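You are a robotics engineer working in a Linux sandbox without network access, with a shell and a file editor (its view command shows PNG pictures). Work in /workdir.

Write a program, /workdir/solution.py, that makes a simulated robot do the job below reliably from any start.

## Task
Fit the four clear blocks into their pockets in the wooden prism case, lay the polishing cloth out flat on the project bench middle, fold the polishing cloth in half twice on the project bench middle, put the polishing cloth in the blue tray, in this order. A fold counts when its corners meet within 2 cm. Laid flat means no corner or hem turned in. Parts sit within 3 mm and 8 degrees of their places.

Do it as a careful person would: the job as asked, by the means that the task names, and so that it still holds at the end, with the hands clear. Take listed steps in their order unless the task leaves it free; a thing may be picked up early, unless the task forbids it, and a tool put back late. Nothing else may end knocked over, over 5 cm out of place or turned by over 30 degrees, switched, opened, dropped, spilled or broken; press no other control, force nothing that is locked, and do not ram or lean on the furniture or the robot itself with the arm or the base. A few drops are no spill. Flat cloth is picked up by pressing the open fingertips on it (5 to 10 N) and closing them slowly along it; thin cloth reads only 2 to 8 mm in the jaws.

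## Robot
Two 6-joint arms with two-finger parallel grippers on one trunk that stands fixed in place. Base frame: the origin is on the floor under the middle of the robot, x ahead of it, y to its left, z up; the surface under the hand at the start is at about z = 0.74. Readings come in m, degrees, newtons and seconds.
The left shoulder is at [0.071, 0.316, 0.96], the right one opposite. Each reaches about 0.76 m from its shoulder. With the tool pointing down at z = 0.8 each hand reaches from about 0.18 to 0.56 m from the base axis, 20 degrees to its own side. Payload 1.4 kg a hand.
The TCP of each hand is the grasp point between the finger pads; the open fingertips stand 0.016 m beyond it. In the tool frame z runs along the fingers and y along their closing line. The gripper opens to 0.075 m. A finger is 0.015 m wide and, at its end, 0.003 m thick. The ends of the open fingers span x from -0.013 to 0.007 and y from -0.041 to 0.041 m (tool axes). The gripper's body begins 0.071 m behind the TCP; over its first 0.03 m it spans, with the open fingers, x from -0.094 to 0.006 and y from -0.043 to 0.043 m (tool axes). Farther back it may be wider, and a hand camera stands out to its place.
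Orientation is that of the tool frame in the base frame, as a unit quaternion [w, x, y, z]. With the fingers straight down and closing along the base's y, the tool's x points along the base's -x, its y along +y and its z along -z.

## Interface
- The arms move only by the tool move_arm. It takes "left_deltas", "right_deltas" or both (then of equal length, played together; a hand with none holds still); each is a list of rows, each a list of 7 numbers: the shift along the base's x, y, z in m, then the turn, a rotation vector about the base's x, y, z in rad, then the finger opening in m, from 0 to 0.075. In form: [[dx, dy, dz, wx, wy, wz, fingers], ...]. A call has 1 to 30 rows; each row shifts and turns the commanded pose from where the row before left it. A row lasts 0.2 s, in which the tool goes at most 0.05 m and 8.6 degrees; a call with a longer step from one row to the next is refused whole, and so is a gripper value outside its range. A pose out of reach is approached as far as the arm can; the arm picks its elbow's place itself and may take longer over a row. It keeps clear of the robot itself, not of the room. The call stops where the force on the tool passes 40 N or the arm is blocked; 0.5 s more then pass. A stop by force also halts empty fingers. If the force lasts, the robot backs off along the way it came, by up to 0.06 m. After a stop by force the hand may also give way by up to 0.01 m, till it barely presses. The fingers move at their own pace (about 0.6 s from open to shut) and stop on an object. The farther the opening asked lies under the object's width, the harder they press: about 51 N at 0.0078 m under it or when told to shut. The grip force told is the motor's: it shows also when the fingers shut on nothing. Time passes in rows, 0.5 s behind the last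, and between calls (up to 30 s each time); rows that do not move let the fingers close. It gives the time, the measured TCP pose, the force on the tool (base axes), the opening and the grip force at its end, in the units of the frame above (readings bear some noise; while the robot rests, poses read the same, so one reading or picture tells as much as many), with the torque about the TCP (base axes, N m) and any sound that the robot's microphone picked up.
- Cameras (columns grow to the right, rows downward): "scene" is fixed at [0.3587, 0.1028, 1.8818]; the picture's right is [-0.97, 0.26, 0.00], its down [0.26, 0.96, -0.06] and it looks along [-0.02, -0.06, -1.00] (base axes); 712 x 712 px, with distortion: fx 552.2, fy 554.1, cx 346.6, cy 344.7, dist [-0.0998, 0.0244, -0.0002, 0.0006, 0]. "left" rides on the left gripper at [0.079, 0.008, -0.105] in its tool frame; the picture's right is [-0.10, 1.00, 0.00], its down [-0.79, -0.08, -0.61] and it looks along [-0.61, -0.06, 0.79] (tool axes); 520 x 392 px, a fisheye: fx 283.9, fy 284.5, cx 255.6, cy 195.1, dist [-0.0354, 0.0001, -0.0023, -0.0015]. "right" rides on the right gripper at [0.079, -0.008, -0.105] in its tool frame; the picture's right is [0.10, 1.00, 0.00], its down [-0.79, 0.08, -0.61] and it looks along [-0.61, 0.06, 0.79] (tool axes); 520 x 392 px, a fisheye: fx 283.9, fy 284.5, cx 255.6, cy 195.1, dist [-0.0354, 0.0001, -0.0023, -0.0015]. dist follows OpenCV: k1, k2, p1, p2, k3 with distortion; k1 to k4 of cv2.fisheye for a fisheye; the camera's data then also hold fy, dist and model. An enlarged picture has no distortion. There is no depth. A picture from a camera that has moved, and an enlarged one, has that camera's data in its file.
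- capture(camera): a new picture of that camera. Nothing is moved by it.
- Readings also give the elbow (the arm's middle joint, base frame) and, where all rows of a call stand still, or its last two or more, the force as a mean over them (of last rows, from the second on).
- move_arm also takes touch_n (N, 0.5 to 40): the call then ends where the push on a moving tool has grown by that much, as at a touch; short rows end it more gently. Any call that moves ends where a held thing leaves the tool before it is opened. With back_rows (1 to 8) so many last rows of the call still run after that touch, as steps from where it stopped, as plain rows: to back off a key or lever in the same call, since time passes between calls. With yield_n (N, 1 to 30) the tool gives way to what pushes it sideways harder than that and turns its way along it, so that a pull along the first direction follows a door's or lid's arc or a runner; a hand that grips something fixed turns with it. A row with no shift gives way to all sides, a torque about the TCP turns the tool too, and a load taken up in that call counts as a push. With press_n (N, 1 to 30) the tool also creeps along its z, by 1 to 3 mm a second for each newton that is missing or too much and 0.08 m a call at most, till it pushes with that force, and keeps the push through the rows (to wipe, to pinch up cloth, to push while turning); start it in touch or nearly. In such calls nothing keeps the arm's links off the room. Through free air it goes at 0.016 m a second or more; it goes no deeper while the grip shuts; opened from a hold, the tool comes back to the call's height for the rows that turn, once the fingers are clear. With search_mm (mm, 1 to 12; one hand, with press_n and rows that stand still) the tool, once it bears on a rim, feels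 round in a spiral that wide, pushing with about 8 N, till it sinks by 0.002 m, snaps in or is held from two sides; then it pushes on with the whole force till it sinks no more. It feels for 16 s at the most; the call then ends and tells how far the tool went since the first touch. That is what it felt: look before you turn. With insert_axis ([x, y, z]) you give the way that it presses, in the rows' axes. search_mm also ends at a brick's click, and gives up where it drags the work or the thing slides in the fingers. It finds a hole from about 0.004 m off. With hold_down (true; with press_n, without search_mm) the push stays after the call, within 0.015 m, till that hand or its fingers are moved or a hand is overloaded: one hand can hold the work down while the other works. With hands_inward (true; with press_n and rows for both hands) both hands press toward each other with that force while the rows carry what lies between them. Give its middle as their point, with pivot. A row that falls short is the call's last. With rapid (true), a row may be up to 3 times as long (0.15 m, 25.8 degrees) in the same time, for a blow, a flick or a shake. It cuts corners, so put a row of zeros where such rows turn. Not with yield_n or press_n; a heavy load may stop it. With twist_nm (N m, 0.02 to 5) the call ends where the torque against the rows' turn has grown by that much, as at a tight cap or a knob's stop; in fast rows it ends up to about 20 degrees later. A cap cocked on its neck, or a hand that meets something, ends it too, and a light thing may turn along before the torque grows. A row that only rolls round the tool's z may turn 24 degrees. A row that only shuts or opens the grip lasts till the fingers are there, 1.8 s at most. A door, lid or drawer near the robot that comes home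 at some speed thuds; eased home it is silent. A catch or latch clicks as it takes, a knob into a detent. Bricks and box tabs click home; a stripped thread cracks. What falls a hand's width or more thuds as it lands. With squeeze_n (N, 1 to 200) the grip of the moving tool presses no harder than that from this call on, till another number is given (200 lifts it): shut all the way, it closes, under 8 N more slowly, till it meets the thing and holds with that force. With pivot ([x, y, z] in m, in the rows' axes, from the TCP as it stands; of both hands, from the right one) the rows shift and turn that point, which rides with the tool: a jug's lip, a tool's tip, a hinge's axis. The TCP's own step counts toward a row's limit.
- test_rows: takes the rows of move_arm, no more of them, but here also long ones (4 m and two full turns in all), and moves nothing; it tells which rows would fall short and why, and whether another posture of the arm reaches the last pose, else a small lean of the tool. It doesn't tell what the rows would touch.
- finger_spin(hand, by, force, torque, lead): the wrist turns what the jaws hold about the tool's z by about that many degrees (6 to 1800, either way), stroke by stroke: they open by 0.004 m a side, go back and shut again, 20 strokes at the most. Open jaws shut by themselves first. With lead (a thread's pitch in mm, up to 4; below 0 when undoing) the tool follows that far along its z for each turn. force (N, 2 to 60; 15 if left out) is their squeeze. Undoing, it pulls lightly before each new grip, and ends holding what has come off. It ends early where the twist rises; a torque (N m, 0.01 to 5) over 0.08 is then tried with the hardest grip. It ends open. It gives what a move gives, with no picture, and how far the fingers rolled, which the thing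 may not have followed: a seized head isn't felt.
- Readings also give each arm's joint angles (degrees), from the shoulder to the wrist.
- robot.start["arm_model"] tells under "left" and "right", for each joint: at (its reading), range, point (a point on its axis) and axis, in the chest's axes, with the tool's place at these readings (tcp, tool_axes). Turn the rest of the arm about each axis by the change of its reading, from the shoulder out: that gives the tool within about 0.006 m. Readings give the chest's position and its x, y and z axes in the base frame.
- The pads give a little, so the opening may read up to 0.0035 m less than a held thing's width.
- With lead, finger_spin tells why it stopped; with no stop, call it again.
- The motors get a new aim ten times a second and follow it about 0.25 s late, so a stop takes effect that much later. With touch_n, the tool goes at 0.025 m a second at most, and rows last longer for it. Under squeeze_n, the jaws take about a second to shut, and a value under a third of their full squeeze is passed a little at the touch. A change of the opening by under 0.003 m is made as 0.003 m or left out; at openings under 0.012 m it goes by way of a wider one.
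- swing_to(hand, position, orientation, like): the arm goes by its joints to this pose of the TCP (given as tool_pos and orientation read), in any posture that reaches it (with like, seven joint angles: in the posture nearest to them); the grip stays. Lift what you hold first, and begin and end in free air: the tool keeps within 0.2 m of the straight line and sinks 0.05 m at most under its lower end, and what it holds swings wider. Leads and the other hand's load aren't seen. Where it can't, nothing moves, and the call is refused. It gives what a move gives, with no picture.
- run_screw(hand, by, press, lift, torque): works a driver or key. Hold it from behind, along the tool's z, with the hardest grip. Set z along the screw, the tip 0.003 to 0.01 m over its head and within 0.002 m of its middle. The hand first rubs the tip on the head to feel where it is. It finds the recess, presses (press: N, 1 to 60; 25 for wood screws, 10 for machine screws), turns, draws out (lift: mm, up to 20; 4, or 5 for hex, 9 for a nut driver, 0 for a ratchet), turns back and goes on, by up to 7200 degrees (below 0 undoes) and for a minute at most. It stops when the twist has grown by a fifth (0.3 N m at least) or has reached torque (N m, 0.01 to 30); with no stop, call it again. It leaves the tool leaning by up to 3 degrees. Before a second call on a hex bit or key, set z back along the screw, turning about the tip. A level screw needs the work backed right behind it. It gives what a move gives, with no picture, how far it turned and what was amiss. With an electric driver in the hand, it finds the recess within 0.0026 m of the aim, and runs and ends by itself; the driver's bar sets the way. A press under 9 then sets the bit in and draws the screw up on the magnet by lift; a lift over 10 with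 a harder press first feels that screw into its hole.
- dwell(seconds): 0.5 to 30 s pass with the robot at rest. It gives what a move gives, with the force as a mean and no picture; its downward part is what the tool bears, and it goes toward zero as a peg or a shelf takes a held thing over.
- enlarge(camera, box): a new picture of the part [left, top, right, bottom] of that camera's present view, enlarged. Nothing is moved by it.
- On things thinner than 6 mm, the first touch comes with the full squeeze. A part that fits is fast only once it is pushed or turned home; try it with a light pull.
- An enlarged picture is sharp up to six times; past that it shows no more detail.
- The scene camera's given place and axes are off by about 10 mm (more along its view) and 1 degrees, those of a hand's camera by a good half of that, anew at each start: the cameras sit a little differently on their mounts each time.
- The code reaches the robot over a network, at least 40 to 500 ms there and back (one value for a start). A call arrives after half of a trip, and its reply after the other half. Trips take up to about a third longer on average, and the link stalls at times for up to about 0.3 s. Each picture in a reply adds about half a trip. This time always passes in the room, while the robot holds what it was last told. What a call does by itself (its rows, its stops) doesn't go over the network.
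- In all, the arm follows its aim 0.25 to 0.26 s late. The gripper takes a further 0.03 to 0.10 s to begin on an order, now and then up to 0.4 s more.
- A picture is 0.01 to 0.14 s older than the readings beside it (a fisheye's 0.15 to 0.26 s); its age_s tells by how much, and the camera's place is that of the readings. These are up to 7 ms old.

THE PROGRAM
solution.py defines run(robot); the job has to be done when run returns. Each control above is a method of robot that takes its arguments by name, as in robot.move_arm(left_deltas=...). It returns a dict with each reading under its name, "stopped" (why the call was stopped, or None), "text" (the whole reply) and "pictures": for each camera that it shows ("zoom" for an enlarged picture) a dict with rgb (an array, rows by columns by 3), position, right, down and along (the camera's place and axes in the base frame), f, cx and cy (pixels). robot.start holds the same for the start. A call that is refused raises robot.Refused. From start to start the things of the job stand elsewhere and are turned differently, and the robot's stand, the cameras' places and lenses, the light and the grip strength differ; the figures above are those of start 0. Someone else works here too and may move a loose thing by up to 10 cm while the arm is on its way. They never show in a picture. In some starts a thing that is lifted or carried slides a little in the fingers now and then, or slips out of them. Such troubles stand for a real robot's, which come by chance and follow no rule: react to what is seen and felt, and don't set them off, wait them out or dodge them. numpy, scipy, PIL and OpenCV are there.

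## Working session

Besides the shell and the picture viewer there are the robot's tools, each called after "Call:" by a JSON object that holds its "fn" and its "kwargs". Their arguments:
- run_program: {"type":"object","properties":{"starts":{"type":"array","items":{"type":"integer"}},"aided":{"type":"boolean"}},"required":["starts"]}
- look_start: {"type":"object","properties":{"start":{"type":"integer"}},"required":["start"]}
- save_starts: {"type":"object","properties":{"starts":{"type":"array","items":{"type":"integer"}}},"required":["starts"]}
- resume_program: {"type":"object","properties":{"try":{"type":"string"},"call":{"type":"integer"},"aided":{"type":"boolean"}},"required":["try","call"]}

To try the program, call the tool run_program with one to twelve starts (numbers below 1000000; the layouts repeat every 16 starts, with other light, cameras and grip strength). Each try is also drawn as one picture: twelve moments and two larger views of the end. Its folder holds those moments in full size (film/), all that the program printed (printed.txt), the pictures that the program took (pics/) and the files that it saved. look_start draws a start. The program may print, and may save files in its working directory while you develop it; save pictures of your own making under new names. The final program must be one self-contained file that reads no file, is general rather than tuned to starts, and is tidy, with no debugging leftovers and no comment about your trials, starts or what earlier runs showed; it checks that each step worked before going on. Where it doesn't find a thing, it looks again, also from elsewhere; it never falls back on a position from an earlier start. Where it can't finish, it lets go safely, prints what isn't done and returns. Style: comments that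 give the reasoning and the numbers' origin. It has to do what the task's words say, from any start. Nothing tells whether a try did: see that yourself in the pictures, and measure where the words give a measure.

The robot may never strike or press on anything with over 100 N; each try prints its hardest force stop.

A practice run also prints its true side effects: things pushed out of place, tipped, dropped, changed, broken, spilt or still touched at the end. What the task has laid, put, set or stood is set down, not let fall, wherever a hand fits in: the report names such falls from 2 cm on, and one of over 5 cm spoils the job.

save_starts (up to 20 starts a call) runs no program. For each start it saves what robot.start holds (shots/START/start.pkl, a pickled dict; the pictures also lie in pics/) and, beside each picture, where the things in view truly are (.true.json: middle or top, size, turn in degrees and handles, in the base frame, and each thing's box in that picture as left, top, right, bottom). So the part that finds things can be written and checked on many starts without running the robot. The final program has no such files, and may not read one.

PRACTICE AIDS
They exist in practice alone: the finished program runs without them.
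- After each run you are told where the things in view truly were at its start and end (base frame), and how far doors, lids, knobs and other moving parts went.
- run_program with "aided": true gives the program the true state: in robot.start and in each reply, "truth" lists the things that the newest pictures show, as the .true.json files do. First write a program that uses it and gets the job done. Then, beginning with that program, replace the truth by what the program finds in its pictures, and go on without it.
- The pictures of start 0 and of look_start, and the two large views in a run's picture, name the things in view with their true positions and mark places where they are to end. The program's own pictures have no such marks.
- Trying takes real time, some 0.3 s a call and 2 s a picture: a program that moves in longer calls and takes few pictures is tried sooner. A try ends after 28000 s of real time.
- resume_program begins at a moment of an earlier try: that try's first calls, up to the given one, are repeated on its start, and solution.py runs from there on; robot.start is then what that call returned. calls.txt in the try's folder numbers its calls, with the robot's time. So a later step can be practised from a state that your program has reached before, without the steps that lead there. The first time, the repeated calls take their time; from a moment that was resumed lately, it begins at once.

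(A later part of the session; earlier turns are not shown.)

```bash
cd /workdir; cat src/a_geom.py src/b_motion.py
```

```text
import functools
import itertools
import math
import re
from collections import namedtuple

import cv2
import numpy as np
from scipy import linalg, ndimage
from scipy.optimize import least_squares, linear_sum_assignment, minimize
from scipy.spatial.distance import cdist
from scipy.spatial.transform import Rotation

# ---------------------------------------------------------------------------
# Geometry. Poses are 4 x 4 matrices; lengths are in m and angles in rad.
# ---------------------------------------------------------------------------

DEG = math.pi / 180
EX, EY, EZ = np.eye(3)
BENCH_Z = 0.74        # the bench's top, from the robot's description
TIP = 0.016           # the fingertips stand this far beyond the TCP
OPEN = 0.075          # the widest opening of a gripper


def vec(*values):
    return np.array(values, float)


def unit(v):
    return v / (np.linalg.norm(v) + 1e-12)


def cross2(a, b):
    return a[..., 0] * b[..., 1] - a[..., 1] * b[..., 0]


def heading(v):
    return np.arctan2(v[1], v[0])


def along(angle):
    """The level unit vector with this heading."""
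    return vec(math.cos(angle), math.sin(angle), 0.0)


def wrap(angle, period=2 * math.pi):
    return (angle + period / 2) % period - period / 2


def turn(rotvec):
    return cv2.Rodrigues(np.asarray(rotvec, float))[0]


def rotvec_of(R):
    return Rotation.from_matrix(R).as_rotvec()


def pose(R=None, p=(0, 0, 0)):
    T = np.eye(4)
    if R is not None:
        T[:3, :3] = R
    T[:3, 3] = p
    return T


def inverse(T):
    return pose(T[:3, :3].T, -T[:3, :3].T @ T[:3, 3])


def apply(T, points):
    return np.asarray(points) @ T[:3, :3].T + T[:3, 3]


def shifted(T, shift):
    return pose(T[:3, :3], T[:3, 3] + shift)


def raised(T, dz):
    return shifted(T, EZ * dz)


def nudged(T, x):
    """T turned by x[3:] about its own origin and shifted by x[:3] (outer axes)."""
    return pose(turn(x[3:6]) @ T[:3, :3], T[:3, 3] + x[:3])


def gap(A, B):
    """The six numbers for which nudged(A, gap) is B."""
    return np.r_[B[:3, 3] - A[:3, 3], rotvec_of(B[:3, :3] @ A[:3, :3].T)]


def level_pose(x, y, z, yaw):
    return pose(turn(EZ * yaw), (x, y, z))


def tool_axes(facing, lean=0.0):
    """Fingers down, the hand's camera looking toward the heading `facing`, the jaws
    closing across it. `lean` swings the fingertips forward, about the closing line."""
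    return turn(EZ * facing) @ turn(EY * (math.pi - lean))


# ---------------------------------------------------------------------------
# The arm. The numbers are robot.start["arm_model"] of the left arm, turned back
# to zero readings, in the base frame; the right arm is its mirror image.
# ---------------------------------------------------------------------------

JOINT_POINTS = np.array([[0.06, 0.3, 0.96], [0.08, 0.3, 0.96], [0.08, 0.3, 1.224],
                         [0.02, 0.3, 1.469], [0.02, 0.3, 1.543], [0.02, 0.3, 1.543]])
JOINT_AXES = np.array([-EZ, EY, EY, EY, -EX, EY])
TOOL_AT_ZERO = pose(np.array([[1.0, 0, 0], [0, 0, -1], [0, 1, 0]]), (0.064, 0.1337, 1.543))
JOINT_LOW = vec(-148, -88, 2, -88, 2, -118) * DEG
JOINT_HIGH = vec(173, 118, 175, 88, 178, 118) * DEG
MIRROR = np.diag([1.0, -1.0, 1.0, 1.0])


def link_frames(q):
    """How far each link of the left arm is carried from its place at zero readings."""
    frames, T = [], np.eye(4)
    for angle, point, axis in zip(q, JOINT_POINTS, JOINT_AXES):
        R = turn(axis * angle)
        T = T @ pose(R, point - R @ point)
        frames.append(T)
    return frames


def forward(side, q):
    T = link_frames(q)[-1] @ TOOL_AT_ZERO
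    return T if side == "left" else MIRROR @ T @ MIRROR


def joints_for(side, T):
    """The elbow-up joint angles for a tool pose, limits aside; too far off, the arm is straight."""
    if side == "right":
        T = MIRROR @ T @ MIRROR
    wrist = apply(T, apply(inverse(TOOL_AT_ZERO), JOINT_POINTS[5])) - JOINT_POINTS[0]
    azimuth = heading(wrist)
    R = turn(-EZ * azimuth) @ T[:3, :3]
    q5 = math.acos(np.clip(-R[1, 2], -1, 1))
    pitch = math.atan2(R[0, 2], R[2, 2]) % (2 * math.pi)
    upper, fore, crank, last = 0.264, math.hypot(0.06, 0.245), math.atan2(0.06, 0.245), 0.074
    r = math.hypot(wrist[0], wrist[1]) - 0.02 - last * math.sin(pitch)
    z = wrist[2] - last * math.cos(pitch)
    cosine = np.clip((r * r + z * z - upper ** 2 - fore ** 2) / (2 * upper * fore), -1, 1)
    bend = math.acos(cosine)
    q2 = math.atan2(r, z) - math.atan2(fore * math.sin(bend), upper + fore * cosine)
    rest = turn(EX * q5) @ turn(-EY * pitch) @ R @ TOOL_AT_ZERO[:3, :3].T
    return vec(-azimuth, q2, bend + crank, pitch - q2 - bend - crank, q5,
               math.atan2(rest[0, 2], rest[0, 0]))


def spare(q):
    """By how much the tightest joint stays inside its range (< 0: out of reach).
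    The elbow counts from 25 degrees, as the arm is stretched straight at 14."""
    return min((q - JOINT_LOW).min(), (JOINT_HIGH - q).min(), q[2] - 25 * DEG)


def box_points(low, high, counts):
    grid = np.meshgrid(*[np.linspace(a, b, n) for a, b, n in zip(low, high, counts)])
    return np.stack(grid, -1).reshape(-1, 3)


# A finger's corners (tool axes, y from its inner face): a wedge, measured in the hand's pictures.
FINGER = np.array([[0.006, 0, TIP], [0.006, 0.003, TIP], [-0.001, 0, TIP], [-0.001, 0.003, TIP],
                   [0.006, 0, -0.06], [0.006, 0.028, -0.06], [-0.055, 0, -0.06], [-0.055, 0.02, -0.06]])
# The hand behind its fingers (tool axes): the jaws' rail and body, the wrist, and the camera.
HAND_BODY = np.r_[box_points((-0.05, -0.055, -0.075), (0.008, 0.055, -0.06), (3, 5, 2)),
                  box_points((-0.094, -0.043, -0.21), (0.006, 0.043, -0.071), (4, 3, 4)),
                  box_points((0.06, -0.028, -0.13), (0.1, 0.028, -0.092), (2, 3, 2))]


def fingers_at(opening):
    return [(FINGER + EY * opening / 2) * vec(1, side, 1) for side in (1, -1)]


def finger_points(opening):
    """Points along the fingers' edges, closest together toward the tips."""
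    shares = vec(0, 0.06, 0.13, 0.22, 0.33, 0.48, 0.7, 1)[:, None, None]
    return np.concatenate([(finger[:4] + (finger[4:] - finger[:4]) * shares).reshape(-1, 3)
                           for finger in fingers_at(opening)])


HAND_OUTLINE = np.r_[HAND_BODY, finger_points(0.04)[::3]]


def distance_to_line(points, a, b):
    """From each point to the straight piece a-b."""
    share = np.clip((points - a) @ (b - a) / ((b - a) @ (b - a) + 1e-12), 0, 1)
    return np.linalg.norm(points - a - share[..., None] * (b - a), axis=-1)


def self_clearance(q):
    """How far the hand stays off the upper arm, the shoulder, the camera mast and the plate that
    carries the shoulders, beyond the margins at which test_rows begins to object."""
    frames = link_frames(q)
    points = apply(frames[-1] @ TOOL_AT_ZERO, HAND_OUTLINE)
    x, y, z = points.T
    upper_arm = apply(frames[0], JOINT_POINTS[1]), apply(frames[1], JOINT_POINTS[2])
    return min(distance_to_line(points, *upper_arm).min() - 0.058,
               distance_to_line(points, JOINT_POINTS[0] - 0.08 * EZ, JOINT_POINTS[0]).min() - 0.078,
               np.hypot(x, y).min() - 0.09,
               np.max([x - 0.18, np.abs(y) - 0.45, 0.78 - z, z - 0.846], 0).min())


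# ---------------------------------------------------------------------------
# Pictures
# ---------------------------------------------------------------------------

class View:
    """A picture with its lens. `given` is the camera pose that came with it (x right,
    y down, z along); `T` is the best knowledge of where the camera truly was."""

    def __init__(self, picture):
        self.rgb = picture["rgb"]
        self.size = vec(self.rgb.shape[1], self.rgb.shape[0])
        self.f = vec(picture["f"], picture.get("fy", picture["f"]))
        self.centre = vec(picture["cx"], picture["cy"])
        self.model = picture.get("model")
        self.dist = np.array(picture.get("dist", np.zeros(5)), float)
        u, _, vt = np.linalg.svd(np.array([picture["right"], picture["down"], picture["along"]]).T)
        self.given = pose(u @ vt, picture["position"])
        self.T = self.given
        self.blind = None     # a mask of the pixels that the hand itself covers

    def pixels_of(self, local):
        """Pixels of points in the camera's own frame."""
        k, xy, z = self.dist, local[..., :2], local[..., 2:]
        if self.model == "fisheye":
            r = np.linalg.norm(xy, axis=-1, keepdims=True) + 1e-12
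            a = np.arctan2(r, z)
            a2 = np.minimum(a * a, 2.0)
            xy = xy / r * a * (1 + a2 * (k[0] + a2 * (k[1] + a2 * (k[2] + a2 * k[3]))))
        else:
            xy = xy / np.maximum(z, 1e-4)
            if self.model:
                x, y = xy[..., 0], xy[..., 1]
                r2 = np.minimum(x * x + y * y, 2.0)
                gain = 1 + r2 * (k[0] + r2 * (k[1] + r2 * k[4]))
                xy = np.stack([x * gain + 2 * k[2] * x * y + k[3] * (r2 + 2 * x * x),
                               y * gain + 2 * k[3] * x * y + k[2] * (r2 + 2 * y * y)], -1)
        return xy * self.f + self.centre

    def project(self, points):
        return self.pixels_of(apply(inverse(self.T), points))

    def rays(self, pixels):
        """Unit directions (base axes) in which these pixels look."""
        pixels = np.asarray(pixels, float)
        xy = ((pixels - self.centre) / self.f).reshape(-1, 1, 2)
        if self.model == "fisheye":
            xy = cv2.fisheye.undistortPoints(xy, np.eye(3), self.dist)
        elif self.model:
            xy = cv2.undistortPoints(xy, np.eye(3), self.dist)
        d = np.c_[xy.reshape(-1, 2), np.ones(len(xy))] @ self.T[:3, :3].T
        return (d / np.linalg.norm(d, axis=1, keepdims=True)).reshape(pixels.shape[:-1] + (3,))

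    def on_level(self, pixels, z):
        """Where these pixels' rays meet the level plane at height z."""
        d = self.rays(pixels)
        return self.T[:3, 3] + d * ((z - self.T[2, 3]) / np.minimum(d[..., 2:], -1e-3))

    def shows(self, pixels, margin=2):
        return np.all((pixels >= margin) & (pixels <= self.size - 1 - margin), axis=-1)

    def hidden(self, pixels):
        if self.blind is None:
            return np.zeros(pixels.shape[:-1], bool)
        cells = np.clip(np.round(pixels), 0, self.size - 1).astype(int)
        return self.blind[cells[..., 1], cells[..., 0]] > 0


def sample(image, pixels):
    """Bilinear values of an image at an array of pixel places."""
    flat = np.ascontiguousarray(pixels, np.float32).reshape(-1, pixels.shape[-2], 2)
    values = cv2.remap(image, flat, None, cv2.INTER_LINEAR, borderMode=cv2.BORDER_REPLICATE)
    return values.reshape(pixels.shape[:-1] + image.shape[2:])


# ---------------------------------------------------------------------------
# Moving the arms
# ---------------------------------------------------------------------------

class Trouble(Exception):
    """A step that cannot be finished."""


# Where the camera sits on the left tool, from the robot's description.
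CAMERA_AXES = np.array([[-0.0975, 0.9952, 0.0], [-0.7869, -0.0771, -0.6122], [-0.6093, -0.0597, 0.7907]])
CAMERA_MOUNT = pose(Rotation.from_matrix(CAMERA_AXES.T).as_matrix(), (0.0793, 0.0077, -0.1046))
# Measured on this kind of arm, joint by joint: friction leaves the motor this far short of its
# command, and the gears' play leaves the link this far short of the motor.
STICKING = vec(0.22, 0.8, 0.48, 0.35, 0.34, 0.35) * DEG
GEAR_PLAY = vec(0.145, 0.055, 0.0, 0.0, 0.07, 0.03) * DEG
LAG = STICKING + GEAR_PLAY
STIFFNESS = vec(80, 80, 80, 10, 10, 10)     # N m for each rad that a joint is held off its command


class Hand:
    """One arm. `at` is where its tool truly is, `aim` where it was last sent. Each joint's command
    runs ahead of the aim by `lead`, in the way that the joint moves, to make up for its lag."""

    def __init__(self, side, reply):
        self.side = side
        self.sign = 1 if side == "left" else -1
        self.shoulder = JOINT_POINTS[0] * vec(1, self.sign, 1)
        self.mount = CAMERA_MOUNT if side == "left" else MIRROR @ CAMERA_MOUNT @ np.diag([-1.0, 1, 1, 1])
        self.drawn_mount = self.mount
        self.lens = View(reply["pictures"][side])
        self.base = np.eye(4)       # how the arm as a whole is out of place, and each joint's zero
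        self.offsets = np.zeros(6)
        self.gear_side = np.zeros(6)
        self.lead = np.zeros(6)
        self.motors = None
        self.grip = OPEN
        self.read(reply)
        self.command = self.aim = self.reading

    def read(self, reply):
        w, x, y, z = reply[self.side + "_orientation"]
        self.reading = pose(Rotation.from_quat([x, y, z, w]).as_matrix(), reply[self.side + "_tool_pos"])
        self.opening = reply[self.side + "_opening"]
        self.force = np.array(reply.get(self.side + "_mean force", reply[self.side + "_force"]), float)
        motors = joints_for(self.side, self.reading)
        if self.motors is not None:
            self.gear_side = np.clip(self.gear_side + (motors - self.motors) / (0.13 * DEG), -1, 1)
        self.motors = motors

    @property
    def links(self):
        """The joint angles, but for the offsets that calibration finds."""
        return self.motors - GEAR_PLAY * self.gear_side

    @property
    def at(self):
        return self.pose_at(self.links)

    def pose_at(self, q):
        return self.base @ forward(self.side, q + self.offsets)

    def joints(self, T):
        return joints_for(self.side, inverse(self.base) @ T) - self.offsets

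    def own_view(self, picture):
        """A picture just taken by this hand's camera, with the fingers and their rail masked."""
        view = View(picture)
        view.T, view.links = self.at @ self.mount, self.links
        view.blind = np.zeros(view.rgb.shape[:2], np.uint8)
        rail = np.array([[x, y, -0.056] for x in (0.006, -0.03) for y in np.linspace(-0.065, 0.065, 7)])
        for part in fingers_at(self.opening) + [np.r_[rail, rail - 0.05 * EZ]]:
            padded = (part[:, None] + 0.0012 * np.r_[np.eye(3), -np.eye(3)]).reshape(-1, 3)
            pixels = np.clip(view.project(apply(self.at, padded)), -2e4, 2e4)
            cv2.fillConvexPoly(view.blind, cv2.convexHull(np.round(pixels).astype(np.int32)), 1)
        view.blind[ndimage.binary_dilation(view.rgb.max(2) == 0, iterations=3)] = 1      # the lens's black corners
        return view

    def reaches(self, *poses, margin=2 * DEG):
        return all(spare(q) >= margin and self_clearance(q) > 0 for q in map(self.joints, poses))

    def bulk(self, T):
        """The hand and forearm at T, as the middles and radii of balls that cover them."""
        frames = link_frames(self.joints(T))
        elbow, wrist, palm = (apply(frames[i], JOINT_POINTS[i + 1]) * vec(1, self.sign, 1) for i in (1, 2, 3))
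        return (np.r_[apply(T, HAND_OUTLINE), np.linspace(elbow, wrist, 6), [palm]],
                np.r_[np.full(len(HAND_OUTLINE), 0.008), np.full(7, 0.05)])

    def pressing(self, T, newtons):
        """The aim at which fingertips that rest on the bench at T press straight down, without sliding."""
        q = self.joints(T)
        heights = vec(*(apply(self.pose_at(q + 1e-4 * e), TIP * EZ)[2] for e in [*np.eye(6), 0]))
        return self.pose_at(q - newtons * (heights[:6] - heights[6]) / 1e-4 / STIFFNESS)

    def next_command(self, T):
        """Takes T as the new aim. A joint's lead changes sides within about 0.15 degrees of travel."""
        q = self.joints(T)
        travel = q - self.joints(self.aim)
        limit = np.maximum(LAG, np.abs(self.lead) - np.abs(travel) / 4)
        self.lead = np.clip(self.lead + travel * LAG / (0.075 * DEG), -limit, limit)
        self.aim = T
        return forward(self.side, np.clip(q + self.lead, JOINT_LOW, JOINT_HIGH))


def space_between(first, second):
    return (cdist(first[0], second[0]) - first[1][:, None] - second[1]).min()


def between(A, B, share):
    return nudged(A, gap(A, B) * share)


def rows_needed(A, B, speed):
    """Rows last 0.2 s and may hold 0.05 m and 8.6 degrees; some of that is left for the lead."""
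    step = gap(A, B)
    return max(1, math.ceil(max(np.linalg.norm(step[:3]) / min(0.2 * speed, 0.04),
                                np.linalg.norm(step[3:]) / (7 * DEG)) - 1e-6))


def line(A, B, speed=0.2, rows=None):
    rows = rows or rows_needed(A, B, speed)
    return [between(A, B, (i + 1) / rows) for i in range(rows)]


def sweep(hand, A, B, speed=0.2):
    """A way from A to B that turns the wrist as the joints allow. The TCP swings round the shoulder;
    where that leaves the reach it follows the joints' own arc, but never goes lower."""
    qa, qb = hand.joints(A), hand.joints(B)
    shoulder = hand.shoulder * vec(1, 1, 0)
    a, b = (vec(np.linalg.norm(p[:2]), heading(p), p[2]) for p in (A[:3, 3] - shoulder, B[:3, 3] - shoulder))
    rows = rows_needed(A, B, speed)
    while True:
        shares = np.arange(1, rows + 1)[:, None] / rows
        arc = [hand.pose_at(q) for q in qa + (qb - qa) * shares]
        way = [pose(T[:3, :3], shoulder + along(azimuth) * radius + EZ * z)
               for T, (radius, azimuth, z) in zip(arc, a + (b - a) * shares)]
        if min(spare(hand.joints(T)) for T in way) < min(DEG, spare(qa), spare(qb)) - 1e-6:
            way = [raised(T, max(0, S[2, 3] - T[2, 3])) for T, S in zip(arc, way)]
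        if all(rows_needed(P, Q, speed) == 1 for P, Q in zip([A] + way, way)) or rows > 150:
            return way
        rows += 1 + rows // 8


def eased(start, way):
    """The way with its last row drawn out over three, so that the arm does not swing past."""
    before = way[-2] if len(way) > 1 else start
    return way[:-1] + [between(before, way[-1], share) for share in (0.62, 0.9, 1.0)]


class Rig:
    """The robot, moved and seen in true base coordinates as far as they are known."""

    def __init__(self, robot):
        self.robot = robot
        self.left, self.right = Hand("left", robot.start), Hand("right", robot.start)
        self.hands = (self.left, self.right)
        self.scene = View(robot.start["pictures"]["scene"])

    def note(self, reply):
        for hand in self.hands:
            hand.read(reply)
        return reply

    def play(self, ways, grips=None, **options):
        """Moves hands through lists of true poses, one a row. `grips` gives a hand one opening,
        or one for each row. Returns why the move was stopped, or None."""
        count = max(len(way) for way in ways.values())
        grips = {hand: np.clip(np.broadcast_to((grips or {}).get(hand, hand.grip), count), 0, OPEN) for hand in ways}
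        done = 0
        while done < count:
            deltas, passed = {hand.side + "_deltas": [] for hand in ways}, {hand: [] for hand in ways}
            for i in range(done, done + math.ceil((count - done) / math.ceil((count - done) / 30))):
                for hand, way in ways.items():
                    step = gap(hand.command, hand.next_command(way[min(i, len(way) - 1)]))
                    step /= max(1, np.linalg.norm(step[:3]) / 0.0495, np.linalg.norm(step[3:]) / (8.5 * DEG))
                    hand.command, hand.grip = nudged(hand.command, step), float(grips[hand][i])
                    deltas[hand.side + "_deltas"].append([float(v) for v in step] + [hand.grip])
                    passed[hand].append((hand.command, hand.aim, hand.lead, hand.grip))
                done = i + 1
            reply = self.note(self.robot.move_arm(**deltas, **options))
            short = re.search(r"(left|right) hand out of reach.*?row (\d+)", reply["text"])
            if reply["stopped"] or short:
                for hand in ways:
                    if short:       # the row that fell short was the call's last
                        hand.command, hand.aim, hand.lead, hand.grip = passed[hand][int(short[2]) - 1]
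                    if not short or short[1] == hand.side:
                        hand.command, hand.aim, hand.lead = hand.reading, hand.at, np.zeros(6)
                return reply["stopped"] or "out of reach"
        return None

    def move(self, hand, *poses, speed=0.2, grip=None, **options):
        """Straight moves through the poses."""
        way = []
        for T in poses:
            way += line(way[-1] if way else hand.aim, T, speed)
        return self.play({hand: eased(hand.aim, way)}, None if grip is None else {hand: grip}, **options)

    def home_in(self, hand, *poses, speed=0.06):
        """Moves through poses that lie along one way. While the joints keep their directions they keep
        their errors too, so what is missed at each pose is allowed for at the next. Gives that miss."""
        miss = np.zeros(3)
        for T in poses:
            if self.move(hand, shifted(T, -miss), speed=speed):
                break
            miss = np.clip(gap(hand.aim, hand.at)[:3], -0.004, 0.004)
        return miss

    def set_grip(self, hand, opening, rows=1, **options):
        return self.play({hand: [hand.aim] * rows}, {hand: np.linspace(hand.grip, opening, rows + 1)[1:]}, **options)

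    def look(self, hand=None, points=None):
        """A new picture by a hand's camera, or by the scene camera; enlarged round any points given."""
        if hand is None:
            view = View(self.picture("scene", self.scene, self.scene.T, points))
            view.T = self.scene.T
            return view
        # A soft arm swings on after a move, and a picture is older than its readings. So the arm rests first.
        self.note(self.robot.dwell(seconds=1.0))
        return hand.own_view(self.picture(hand.side, hand.lens, hand.at @ hand.mount, points))

    def picture(self, camera, lens, place, points):
        if points is None:
            return self.robot.capture(camera=camera)["pictures"][camera]
        pixels = lens.pixels_of(apply(inverse(place), points))
        low, high = pixels.min(0), pixels.max(0)
        half = np.clip((high - low).max() / 2, lens.size[0] / 14, lens.size[1] / 2 - 1)     # sharp up to six times
        middle = np.clip((low + high) / 2, half, lens.size - 1 - half)
        box = [int(round(v)) for v in np.r_[middle - half, middle + half]]
        return self.robot.enlarge(camera=camera, box=box)["pictures"]["zoom"]
```

```bash
cd /workdir; cat src/e_room.py src/f_blocks.py src/g_plan.py
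```

```text
# ---------------------------------------------------------------------------
# Keeping clear of the room
# ---------------------------------------------------------------------------

class Room:
    """The bench, the wall at its left end, and what stands on the bench, as prisms by name."""

    def __init__(self, front, left):
        self.front, self.left = front, left
        self.things = {}

    def clearance(self, points, ignore=(), bench=True):
        """How far the nearest of the points stays from all that (3 cm counts as far)."""
        shelf = np.maximum(self.front + 0.48 - points[:, 0], BENCH_Z + 0.51 - points[:, 2]).min()
        least = min(0.03, shelf, self.left - 0.01 - points[:, 1].max(), points[:, 2].min() - BENCH_Z if bench else 1)
        low, high = points.min(0) - 0.03, points.max(0) + 0.03
        for name, (prism, T) in self.things.items():
            if name not in ignore and np.all(np.abs(T[:2, 3] - (low + high)[:2] / 2) < (high - low)[:2] / 2 + prism.radius):
                least = min(least, prism.distance(apply(inverse(T), points)).min())
        return least

    def within(self, name, point):
        """How far a point lies inside a thing's outline, seen from above (below 0: outside)."""
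        if name not in self.things:
            return -1.0
        prism, T = self.things[name]
        return -outside_by(prism.outline, apply(inverse(T), point))

    def body_clearance(self, hand, T):
        """The same for the hand's body and camera, and for the wrist, which is 9 cm thick."""
        frames = link_frames(hand.joints(T))
        wrist = np.array([apply(frames[2], JOINT_POINTS[3]), apply(frames[3], JOINT_POINTS[4])]) * vec(1, hand.sign, 1)
        return self.clearance(np.r_[apply(T, HAND_BODY), wrist + 0.045 * EY, wrist - 0.045 * EZ])

    def in_free_air(self, T):
        """Whether the whole hand is a hand's width over the bench, and off the wall."""
        points = apply(T, np.concatenate([HAND_BODY] + fingers_at(OPEN)))
        return points[:, 2].min() > BENCH_Z + 0.095 and points[:, 1].max() < self.left - 0.04


def resting_pose(hand, inward=False):
    """Close to the trunk, where the arm hides nothing in the bench's middle and is out of the other's
    way. Turned inward, the left arm uncovers the board too."""
    side = -hand.sign if inward else hand.sign
    return pose(tool_axes(side * (75 if side < 0 else 55) * DEG), (0.13, hand.shoulder[1] + side * 0.21, 0.98))


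def drawn_in(hand, T):
    """T brought up to the height of free travel and, if far out, nearer to the shoulder."""
    out = (T[:3, 3] - hand.shoulder) * vec(1, 1, 0)
    return pose(tool_axes(heading(out), 10 * DEG), hand.shoulder + unit(out) * np.clip(np.linalg.norm(out), 0.28, 0.4) - 0.03 * EZ)


def free_way(room, hand, A, B):
    """A way through free air from A to B: direct if that is clear, else by way of high poses near the shoulder."""
    def margins(poses):
        points = np.concatenate([apply(T, HAND_BODY) for T in poses])
        return vec(min(points[:, 2].min() - BENCH_Z - 0.105, 0), min(room.left - 0.037 - points[:, 1].max(), 0),
                   min(room.clearance(apply(T, HAND_OUTLINE), room.things.keys() - {"tub"}, bench=False) for T in poses))

    for stops in ([B], [drawn_in(hand, A), B], [drawn_in(hand, B), B], [pose(tool_axes(-20 * DEG), hand.shoulder + vec(0.28, -0.08, 0)), B]):
        way = []
        for T in stops:
            way += sweep(hand, way[-1] if way else A, T)
        if np.all(margins(way) > margins([A, B]) - vec(0.01, 0.003, 0.005)):
            break
    return eased(A, way)


def viewpoints_round(room, hand, target, distances):
    """Tool poses in free air from which the hand's camera sees the target."""
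    poses = []
    for facing in heading(target - hand.shoulder) + np.arange(-100, 101, 25) * DEG:
        for lean in vec(-35, -15, 5, 25) * DEG:
            for roll in vec(-15, 0, 15) * DEG:
                for distance in distances:
                    T = viewpoint(hand, target, distance, tool_axes(facing, lean) @ turn(EX * roll))
                    if room.in_free_air(T) and hand.reaches(T, margin=5 * DEG):
                        poses.append(T)
    return poses


# ---------------------------------------------------------------------------
# Finding the clear blocks. They tint what lies behind them blue-green, so their outline is a step in
# colour; the pose is the one whose outline has that step all round, in all views.
# ---------------------------------------------------------------------------

COARSE_BLOCKS = {name: block_shape(name, 0.0065) for name in BLOCKS}


def top_of(name):
    """The upper part of a block, which stands out light against the foam once it is seated."""
    prism = block_shape(name)
    prism.cue, prism.wire = darkness, [column[prism.wire[0][:, 2] > 0.003] for column in prism.wire]
    return prism


BLOCK_TOPS = {name: top_of(name) for name in BLOCKS}


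def tint_steps(view, blur):
    """The slope of the tint, scaled so that a clean step reads as its height. `blur` is in pixels."""
    image = cv2.GaussianBlur(lack_of_tint(view.rgb.astype(np.float32)), (0, 0), blur)
    steps = np.dstack(np.gradient(image)[::-1]) * blur * math.sqrt(2 * math.pi)
    known = np.ones(image.shape, np.float32) if view.blind is None else (view.blind == 0).astype(np.float32)
    known[[0, -1]] = known[:, [0, -1]] = 0
    return np.dstack([steps, known]).astype(np.float32)


def outline_scores(prism, R, p, views, steps):
    """For many poses (R, p) at once: the share of the outline that lies on a step, from -1 to 1."""
    points, ways, first, second = prism.wire
    found, length = np.zeros(len(p)), np.full(len(p), 2.0)
    for view, image in zip(views, steps):
        eye = np.einsum("nji,nj->ni", R, view.T[:3, 3] - p)
        pose_of, k = np.nonzero((eye @ first.T - (points * first).sum(1)) * (eye @ second.T - (points * second).sum(1)) < 0)
        rays = points[k] - eye[pose_of]
        across = np.cross(ways[k], rays) / np.linalg.norm(rays, axis=1, keepdims=True)
        across *= np.sign((across * (first + second)[k]).sum(1))[:, None]
        to_camera = (view.T[:3, :3].T @ R)[pose_of]
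        cells = np.clip(np.round(view.pixels_of(np.einsum("nij,nj->ni", to_camera, rays))), 0, view.size - 1).astype(int)
        normals = np.einsum("nij,nj->ni", to_camera[:, :2], across)
        values = image[cells[:, 1], cells[:, 0]]
        size = np.linalg.norm(normals, axis=1) + 1e-9
        step, aslant = (values[:, :2] * normals).sum(1) / size, cross2(values[:, :2], normals) / size
        # The faintest true edge, a block's near foot on the wood, is a step of about 0.04.
        found += np.bincount(pose_of, np.tanh((step - 0.7 * np.abs(aslant)) / 0.05) * size * values[:, 2], len(p))
        length += np.bincount(pose_of, size * (0.3 + 0.7 * values[:, 2]), len(p))
    return found / length


def resting_guesses(name, spot, levels, count, random):
    """Poses in which a block may lie about a spot: on its base or a side, some propped on an edge."""
    sides = heading(sides_of(OUTLINES[name])[1].T)[random.integers(len(OUTLINES[name]), size=count)]
    if name == "half-round":
        sides[::2] = -math.pi / 2       # its one flat side is likelier than its many facets
    on_side = random.random(count) < 0.3
    props = random.uniform(-1, 1, (count, 3)) * vec(0.45, 0.45, 0) * (random.random((count, 1)) < 0.5)
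    R = (Rotation.from_rotvec(props) * Rotation.from_euler(
        "zyz", np.c_[-sides, on_side * math.pi / 2, random.uniform(0, 2 * math.pi, count)])).as_matrix()
    heights = BENCH_Z + random.choice(levels, count) - (R[:, 2] @ BLOCKS[name].corners.T).min(1)
    return R, at_height(spot[:2] + random.normal(0, 0.007, (count, 2)), heights)


def best_pose(name, R, p, views, stages, random, spreads=FREE, axes=np.eye(3)):
    """Breeds the guesses (R, p) toward the best outline score. `stages` lists (blur in m, the
    views' steps at that blur). Gives the pose and its score."""
    for blur, steps in stages:
        for _ in range(3):
            scores = outline_scores(COARSE_BLOCKS[name], R, p, views, steps)
            best = np.argsort(-scores)[:40]
            parents = best[(random.random(400) ** 2 * len(best)).astype(int)]
            change = random.normal(0, 1, (400, 6)) * spreads * blur * random.uniform(0.2, 1.2, (400, 1))
            R = np.r_[R[best], Rotation.from_rotvec(change[:, 3:] @ axes.T / 0.02).as_matrix() @ R[parents]]
            p = np.r_[p[best], p[parents] + change[:, :3] @ axes.T]
    return pose(R[0], p[0]), scores.max()


def stages_for(views, spot, blurs=(0.003, 0.0015, 0.0008)):
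    scales = [view.f[0] / np.linalg.norm(view.T[:3, 3] - spot) for view in views]
    return [(blur, [tint_steps(view, max(1.2, blur * scale)) for view, scale in zip(views, scales)]) for blur in blurs]


def upright(T):
    """The same block with its own z upward: each outline is its own mirror image in x."""
    return T if T[2, 2] >= 0 else T @ pose(turn(EY * math.pi))


def identify(names, spot, levels, views, random):
    """Each named block's best pose about a spot, as {name: (share of its edges found, pose)}.
    `levels` are the heights over the bench of what it may rest on."""
    stages, results = stages_for(views, spot), {}
    for name in names:
        starts = [best_pose(name, *resting_guesses(name, spot, levels, 5000, random), views, stages, random)[0]]
        if name == "oblong":        # on its side it is only 2 mm narrower and higher: try both
            starts.append(starts[0] @ pose(turn(EX * math.pi / 2)))
        T, share = max((fit_shape(BLOCKS[name], T, views, (0.002, 0.0012, 0.0008, 0.0006)) for T in starts), key=lambda fit: fit[1])
        results[name] = share, upright(T)
    return results


# ---------------------------------------------------------------------------
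# Planning how to take a block and where to put it
# ---------------------------------------------------------------------------

PAD = vec(0.0004, 0, 0.009)     # the middle of the pad's last 14 mm (tool axes)
EVEN_LEAN = 18 * DEG            # at this lean the wedge of a finger stands symmetric
CARRY_HEIGHT = 0.046            # over the blocks on the board, and low enough for a slip to do no harm
# A seated block stands 11 mm deep in the foam; the fingertips keep 2.5 mm over that.
TIP_LEVEL = -BLOCK_HEIGHT / 2 + 0.0135

# For each block: the heading of a closing line, a point on it midway between the jaws, the width
# there, and a cost for how poorly it holds. The half-round's corners come last.
JAW_LINES = {
    "triangle": [(a, along(a) * 0.0075, 0.045, 0.0) for a in vec(90, 210, 330) * DEG],
    "half-round": [(90 * DEG, EY * 0.002, 0.028, 0.0), (0.0, EY * -0.0105, 0.056, 4.0)],
    "oblong": [(90 * DEG, np.zeros(3), 0.028, 0.0), (0.0, np.zeros(3), 0.056, 0.3)],
    "round": [(a, np.zeros(3), 0.0373, 0.0) for a in np.arange(11.25, 180, 22.5) * DEG],
}

Grasp = namedtuple("Grasp", "tool width cost seats")    # tool: in the block's frame; seats: leaves its foot free
Move = namedtuple("Move", "cost grasp opening goal seats")


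@functools.cache
def grasps_for(name):
    """All ways to hold a block. The jaws may turn to any angle about their closing line."""
    # Each line: its direction, middle, width and cost, and a direction in which the fingertips are to
    # end at a given level.
    lines = [(along(angle), middle, width, cost, EZ, TIP_LEVEL) for angle, middle, width, cost in JAW_LINES[name]]
    # To turn over a block that lies on its side: by its ends at half height, or by its two bases.
    if name == "half-round":
        lines.append((EX, np.zeros(3), 0.056, 2.0, EY, -0.0108))
    else:
        lines += [(axis, middle, width, cost + 0.5, None, None) for axis, middle, width, cost, _, _ in lines]
    lines.append((EZ, np.zeros(3), BLOCK_HEIGHT, 3.0, None, None))
    grasps = []
    for axis, middle, width, cost, up, level in lines:
        for y, angle in itertools.product((axis, -axis), np.arange(0, 360, 6) * DEG):
            z = turn(y * angle) @ (EX if axis is EZ else -EZ)
            R = np.array([np.cross(y, z), y, z]).T
            tool = pose(R, middle - R @ PAD)
            if up is not None:
                tool = shifted(tool, up * (level - (apply(tool, FINGER[:4]) @ up).min()))
            if up is None or z @ up < -0.65:
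                grasps.append(Grasp(tool, width, cost, up is EZ))
    return grasps


def way_out(T):
    """Upward, as nearly as that keeps the jaws in the planes of what they straddle."""
    return unit(EZ - T[:3, 1] * T[2, 1])


def lowest_of(name, T):
    return apply(T, BLOCKS[name].corners)[:, 2].min()


def pose_cost(room, hand, T, opening, ignore):
    """How awkward it is to come down to the tool pose T with this opening; infinite if it can't be."""
    if T[2, 2] > -0.45:
        return math.inf
    above = shifted(T, way_out(T) * 0.04)
    slack = min(spare(hand.joints(T)), spare(hand.joints(above)))
    if slack < 2 * DEG:
        return math.inf
    fingers = finger_points(opening)
    tips = room.clearance(apply(T, fingers), ignore)
    if tips < 0.0003:
        return math.inf
    tips = min(tips + 0.004, room.clearance(apply(between(T, above, 0.3), fingers), ignore))
    body = room.body_clearance(hand, T)
    if tips < 0.001 or body < 0.005 or self_clearance(hand.joints(T)) < 0:
        return math.inf
    lean = math.atan2(-T[2, 0], -T[2, 2])
    return (((lean - EVEN_LEAN / 2) / (25 * DEG)) ** 2 + max(0, 1 - slack / (15 * DEG)) * 1.5
            + max(0, 1 - body / 0.025) * 2 + max(0, 1 - tips / 0.004) + (T[2, 1] / 0.5) ** 2)


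class Planner:
    """Chooses moves for one block, given where everything is now."""

    def __init__(self, room, hand, name):
        self.room, self.hand, self.name, self.known = room, hand, name, {}

    def cost(self, T, opening):
        key = (np.round(T[:3] * 2000).astype(int).tobytes(), round(opening, 4))
            self.known[key] = pose_cost(self.room, self.hand, T, opening, (self.name,))

    def picks(self, block, grasps):
        """(cost, grasp, opening) for the grasps that can take the block where it lies; the jaws
        come down 8 mm wide of it on each side, or 4 mm where it is tight."""
        found = []
        for grasp in grasps:
            for extra, surcharge in ((0.016, 0.0), (0.008, 1.0)):
                cost = self.cost(block @ grasp.tool, grasp.width + extra)
                if cost < math.inf:
                    found.append((cost + grasp.cost + surcharge, grasp, grasp.width + extra))
                    break
        return sorted(found, key=lambda pick: pick[0])

    def seatings(self, grasp, pocket):
        """(cost, the block's pose) for each way round in which this grasp can seat it."""
        count = SYMMETRY[self.name]
        goals = [pocket @ pose(turn(EZ * 2 * math.pi * i / count)) for i in range(count)]
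        costs = [(self.cost(goal @ grasp.tool, grasp.width + 0.006), goal) for goal in goals]
        return [(cost, goal) for cost, goal in costs if cost < math.inf]

    def roll_cost(self, A, B):
        return abs(self.hand.joints(A)[5] - self.hand.joints(B)[5]) / (180 * DEG)

    def direct_moves(self, block, pocket):
        grasps = [grasp for grasp in grasps_for(self.name) if grasp.seats]
        return sorted((Move(cost + seating + self.roll_cost(block @ grasp.tool, goal @ grasp.tool), grasp, opening, goal, True)
                       for cost, grasp, opening in self.picks(block, grasps)
                       for seating, goal in self.seatings(grasp, pocket)), key=lambda move: move.cost)

    def free_spots(self, near):
        """Level places for a block, well clear of all else and in easy reach, on the board or the bench."""
        room, spots = self.room, []
        for x, y in itertools.product(np.arange(room.front + 0.06, room.front + 0.42, 0.02), np.arange(0.15, room.left - 0.1, 0.02)):
            on_board = room.within("board", vec(x, y, 0)) > 0.03
            spot = vec(x, y, BENCH_Z + BOARD_HEIGHT * on_board)
            ring = at_height(np.r_[arc(0.035, 0, 315, 7), [[0, 0]]], 0.005) + spot
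            space = room.clearance(ring, (self.name, "board") if on_board else (self.name,), bench=False)
            if space > 0.012:
                reach = np.linalg.norm(spot[:2] - self.hand.shoulder[:2])
                spots.append((((reach - 0.38) / 0.1) ** 2 + np.linalg.norm(spot - near) * 3 + (0.03 - space) * 60, spot))
        chosen = []
        for cost, spot in sorted(spots, key=lambda item: item[0]):
            if len(chosen) < 5 and all(np.linalg.norm(spot - other) > 0.06 for _, other in chosen):
                chosen.append((cost, spot))
        return chosen

    def seating_grasps(self, pocket):
        """(cost, grasp) for the grasps that can seat the block, the best first."""
        return sorted(((min(cost for cost, _ in found) + grasp.cost, grasp) for grasp in grasps_for(self.name)
                       if grasp.seats for found in [self.seatings(grasp, pocket)] if found), key=lambda item: item[0])

    def detours(self, block, pocket, picks):
        """Moves that lay the block flat somewhere from where another grasp can seat it. A block that
        is turned over may be let go on its edge up to 30 degrees short: it then settles by itself."""
        seating = self.seating_grasps(pocket)[:12]
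        tilts = [np.eye(3)]
        if block[2, 2] < 0.7:
            down = block[:3, :3].T @ -EZ
            tilts += [turn(unit(np.cross(down, -EZ)) * angle) for angle in vec(10, 20, 30) * DEG]
        moves = []
        for (spot_cost, spot), yaw in itertools.product(self.free_spots(block[:3, 3]), np.arange(0, 360, 30) * DEG):
            flat = level_pose(spot[0], spot[1], spot[2] + BLOCK_HEIGHT / 2, yaw)
            onward = min((cost + self.cost(flat @ grasp.tool, grasp.width + 0.016) for cost, grasp in seating), default=math.inf)
            for tilt, flip in itertools.product(tilts if onward < math.inf else [], (0, 1) if len(tilts) > 1 else (0,)):
                turned = turn(EY * math.pi * flip)
                goal = pose(flat[:3, :3] @ (turned @ tilt.T if flip else tilt), flat[:3, 3])
                goal = raised(goal, spot[2] - lowest_of(self.name, goal))
                for cost, grasp, opening in picks:
                    cost += self.cost(goal @ grasp.tool, grasp.width + 0.008) + (1 - tilt[2, 2]) * 12
                    if cost < math.inf:
                        cost += self.roll_cost(block @ grasp.tool, goal @ grasp.tool)
                        moves.append(Move(cost + onward + spot_cost + 1, grasp, opening, goal, False))
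        return sorted(moves, key=lambda move: move.cost)

    def moves(self, block, pocket):
        """The moves that bring the block nearer to its pocket, the best first."""
        moves = self.direct_moves(block, pocket)
        if not moves or moves[0].cost > 4.5:
            picks = self.picks(block, grasps_for(self.name))
            moves += self.detours(block, pocket, picks[:40] if block[2, 2] < 0.7 else picks[:8])
        return sorted(moves, key=lambda move: move.cost)
```

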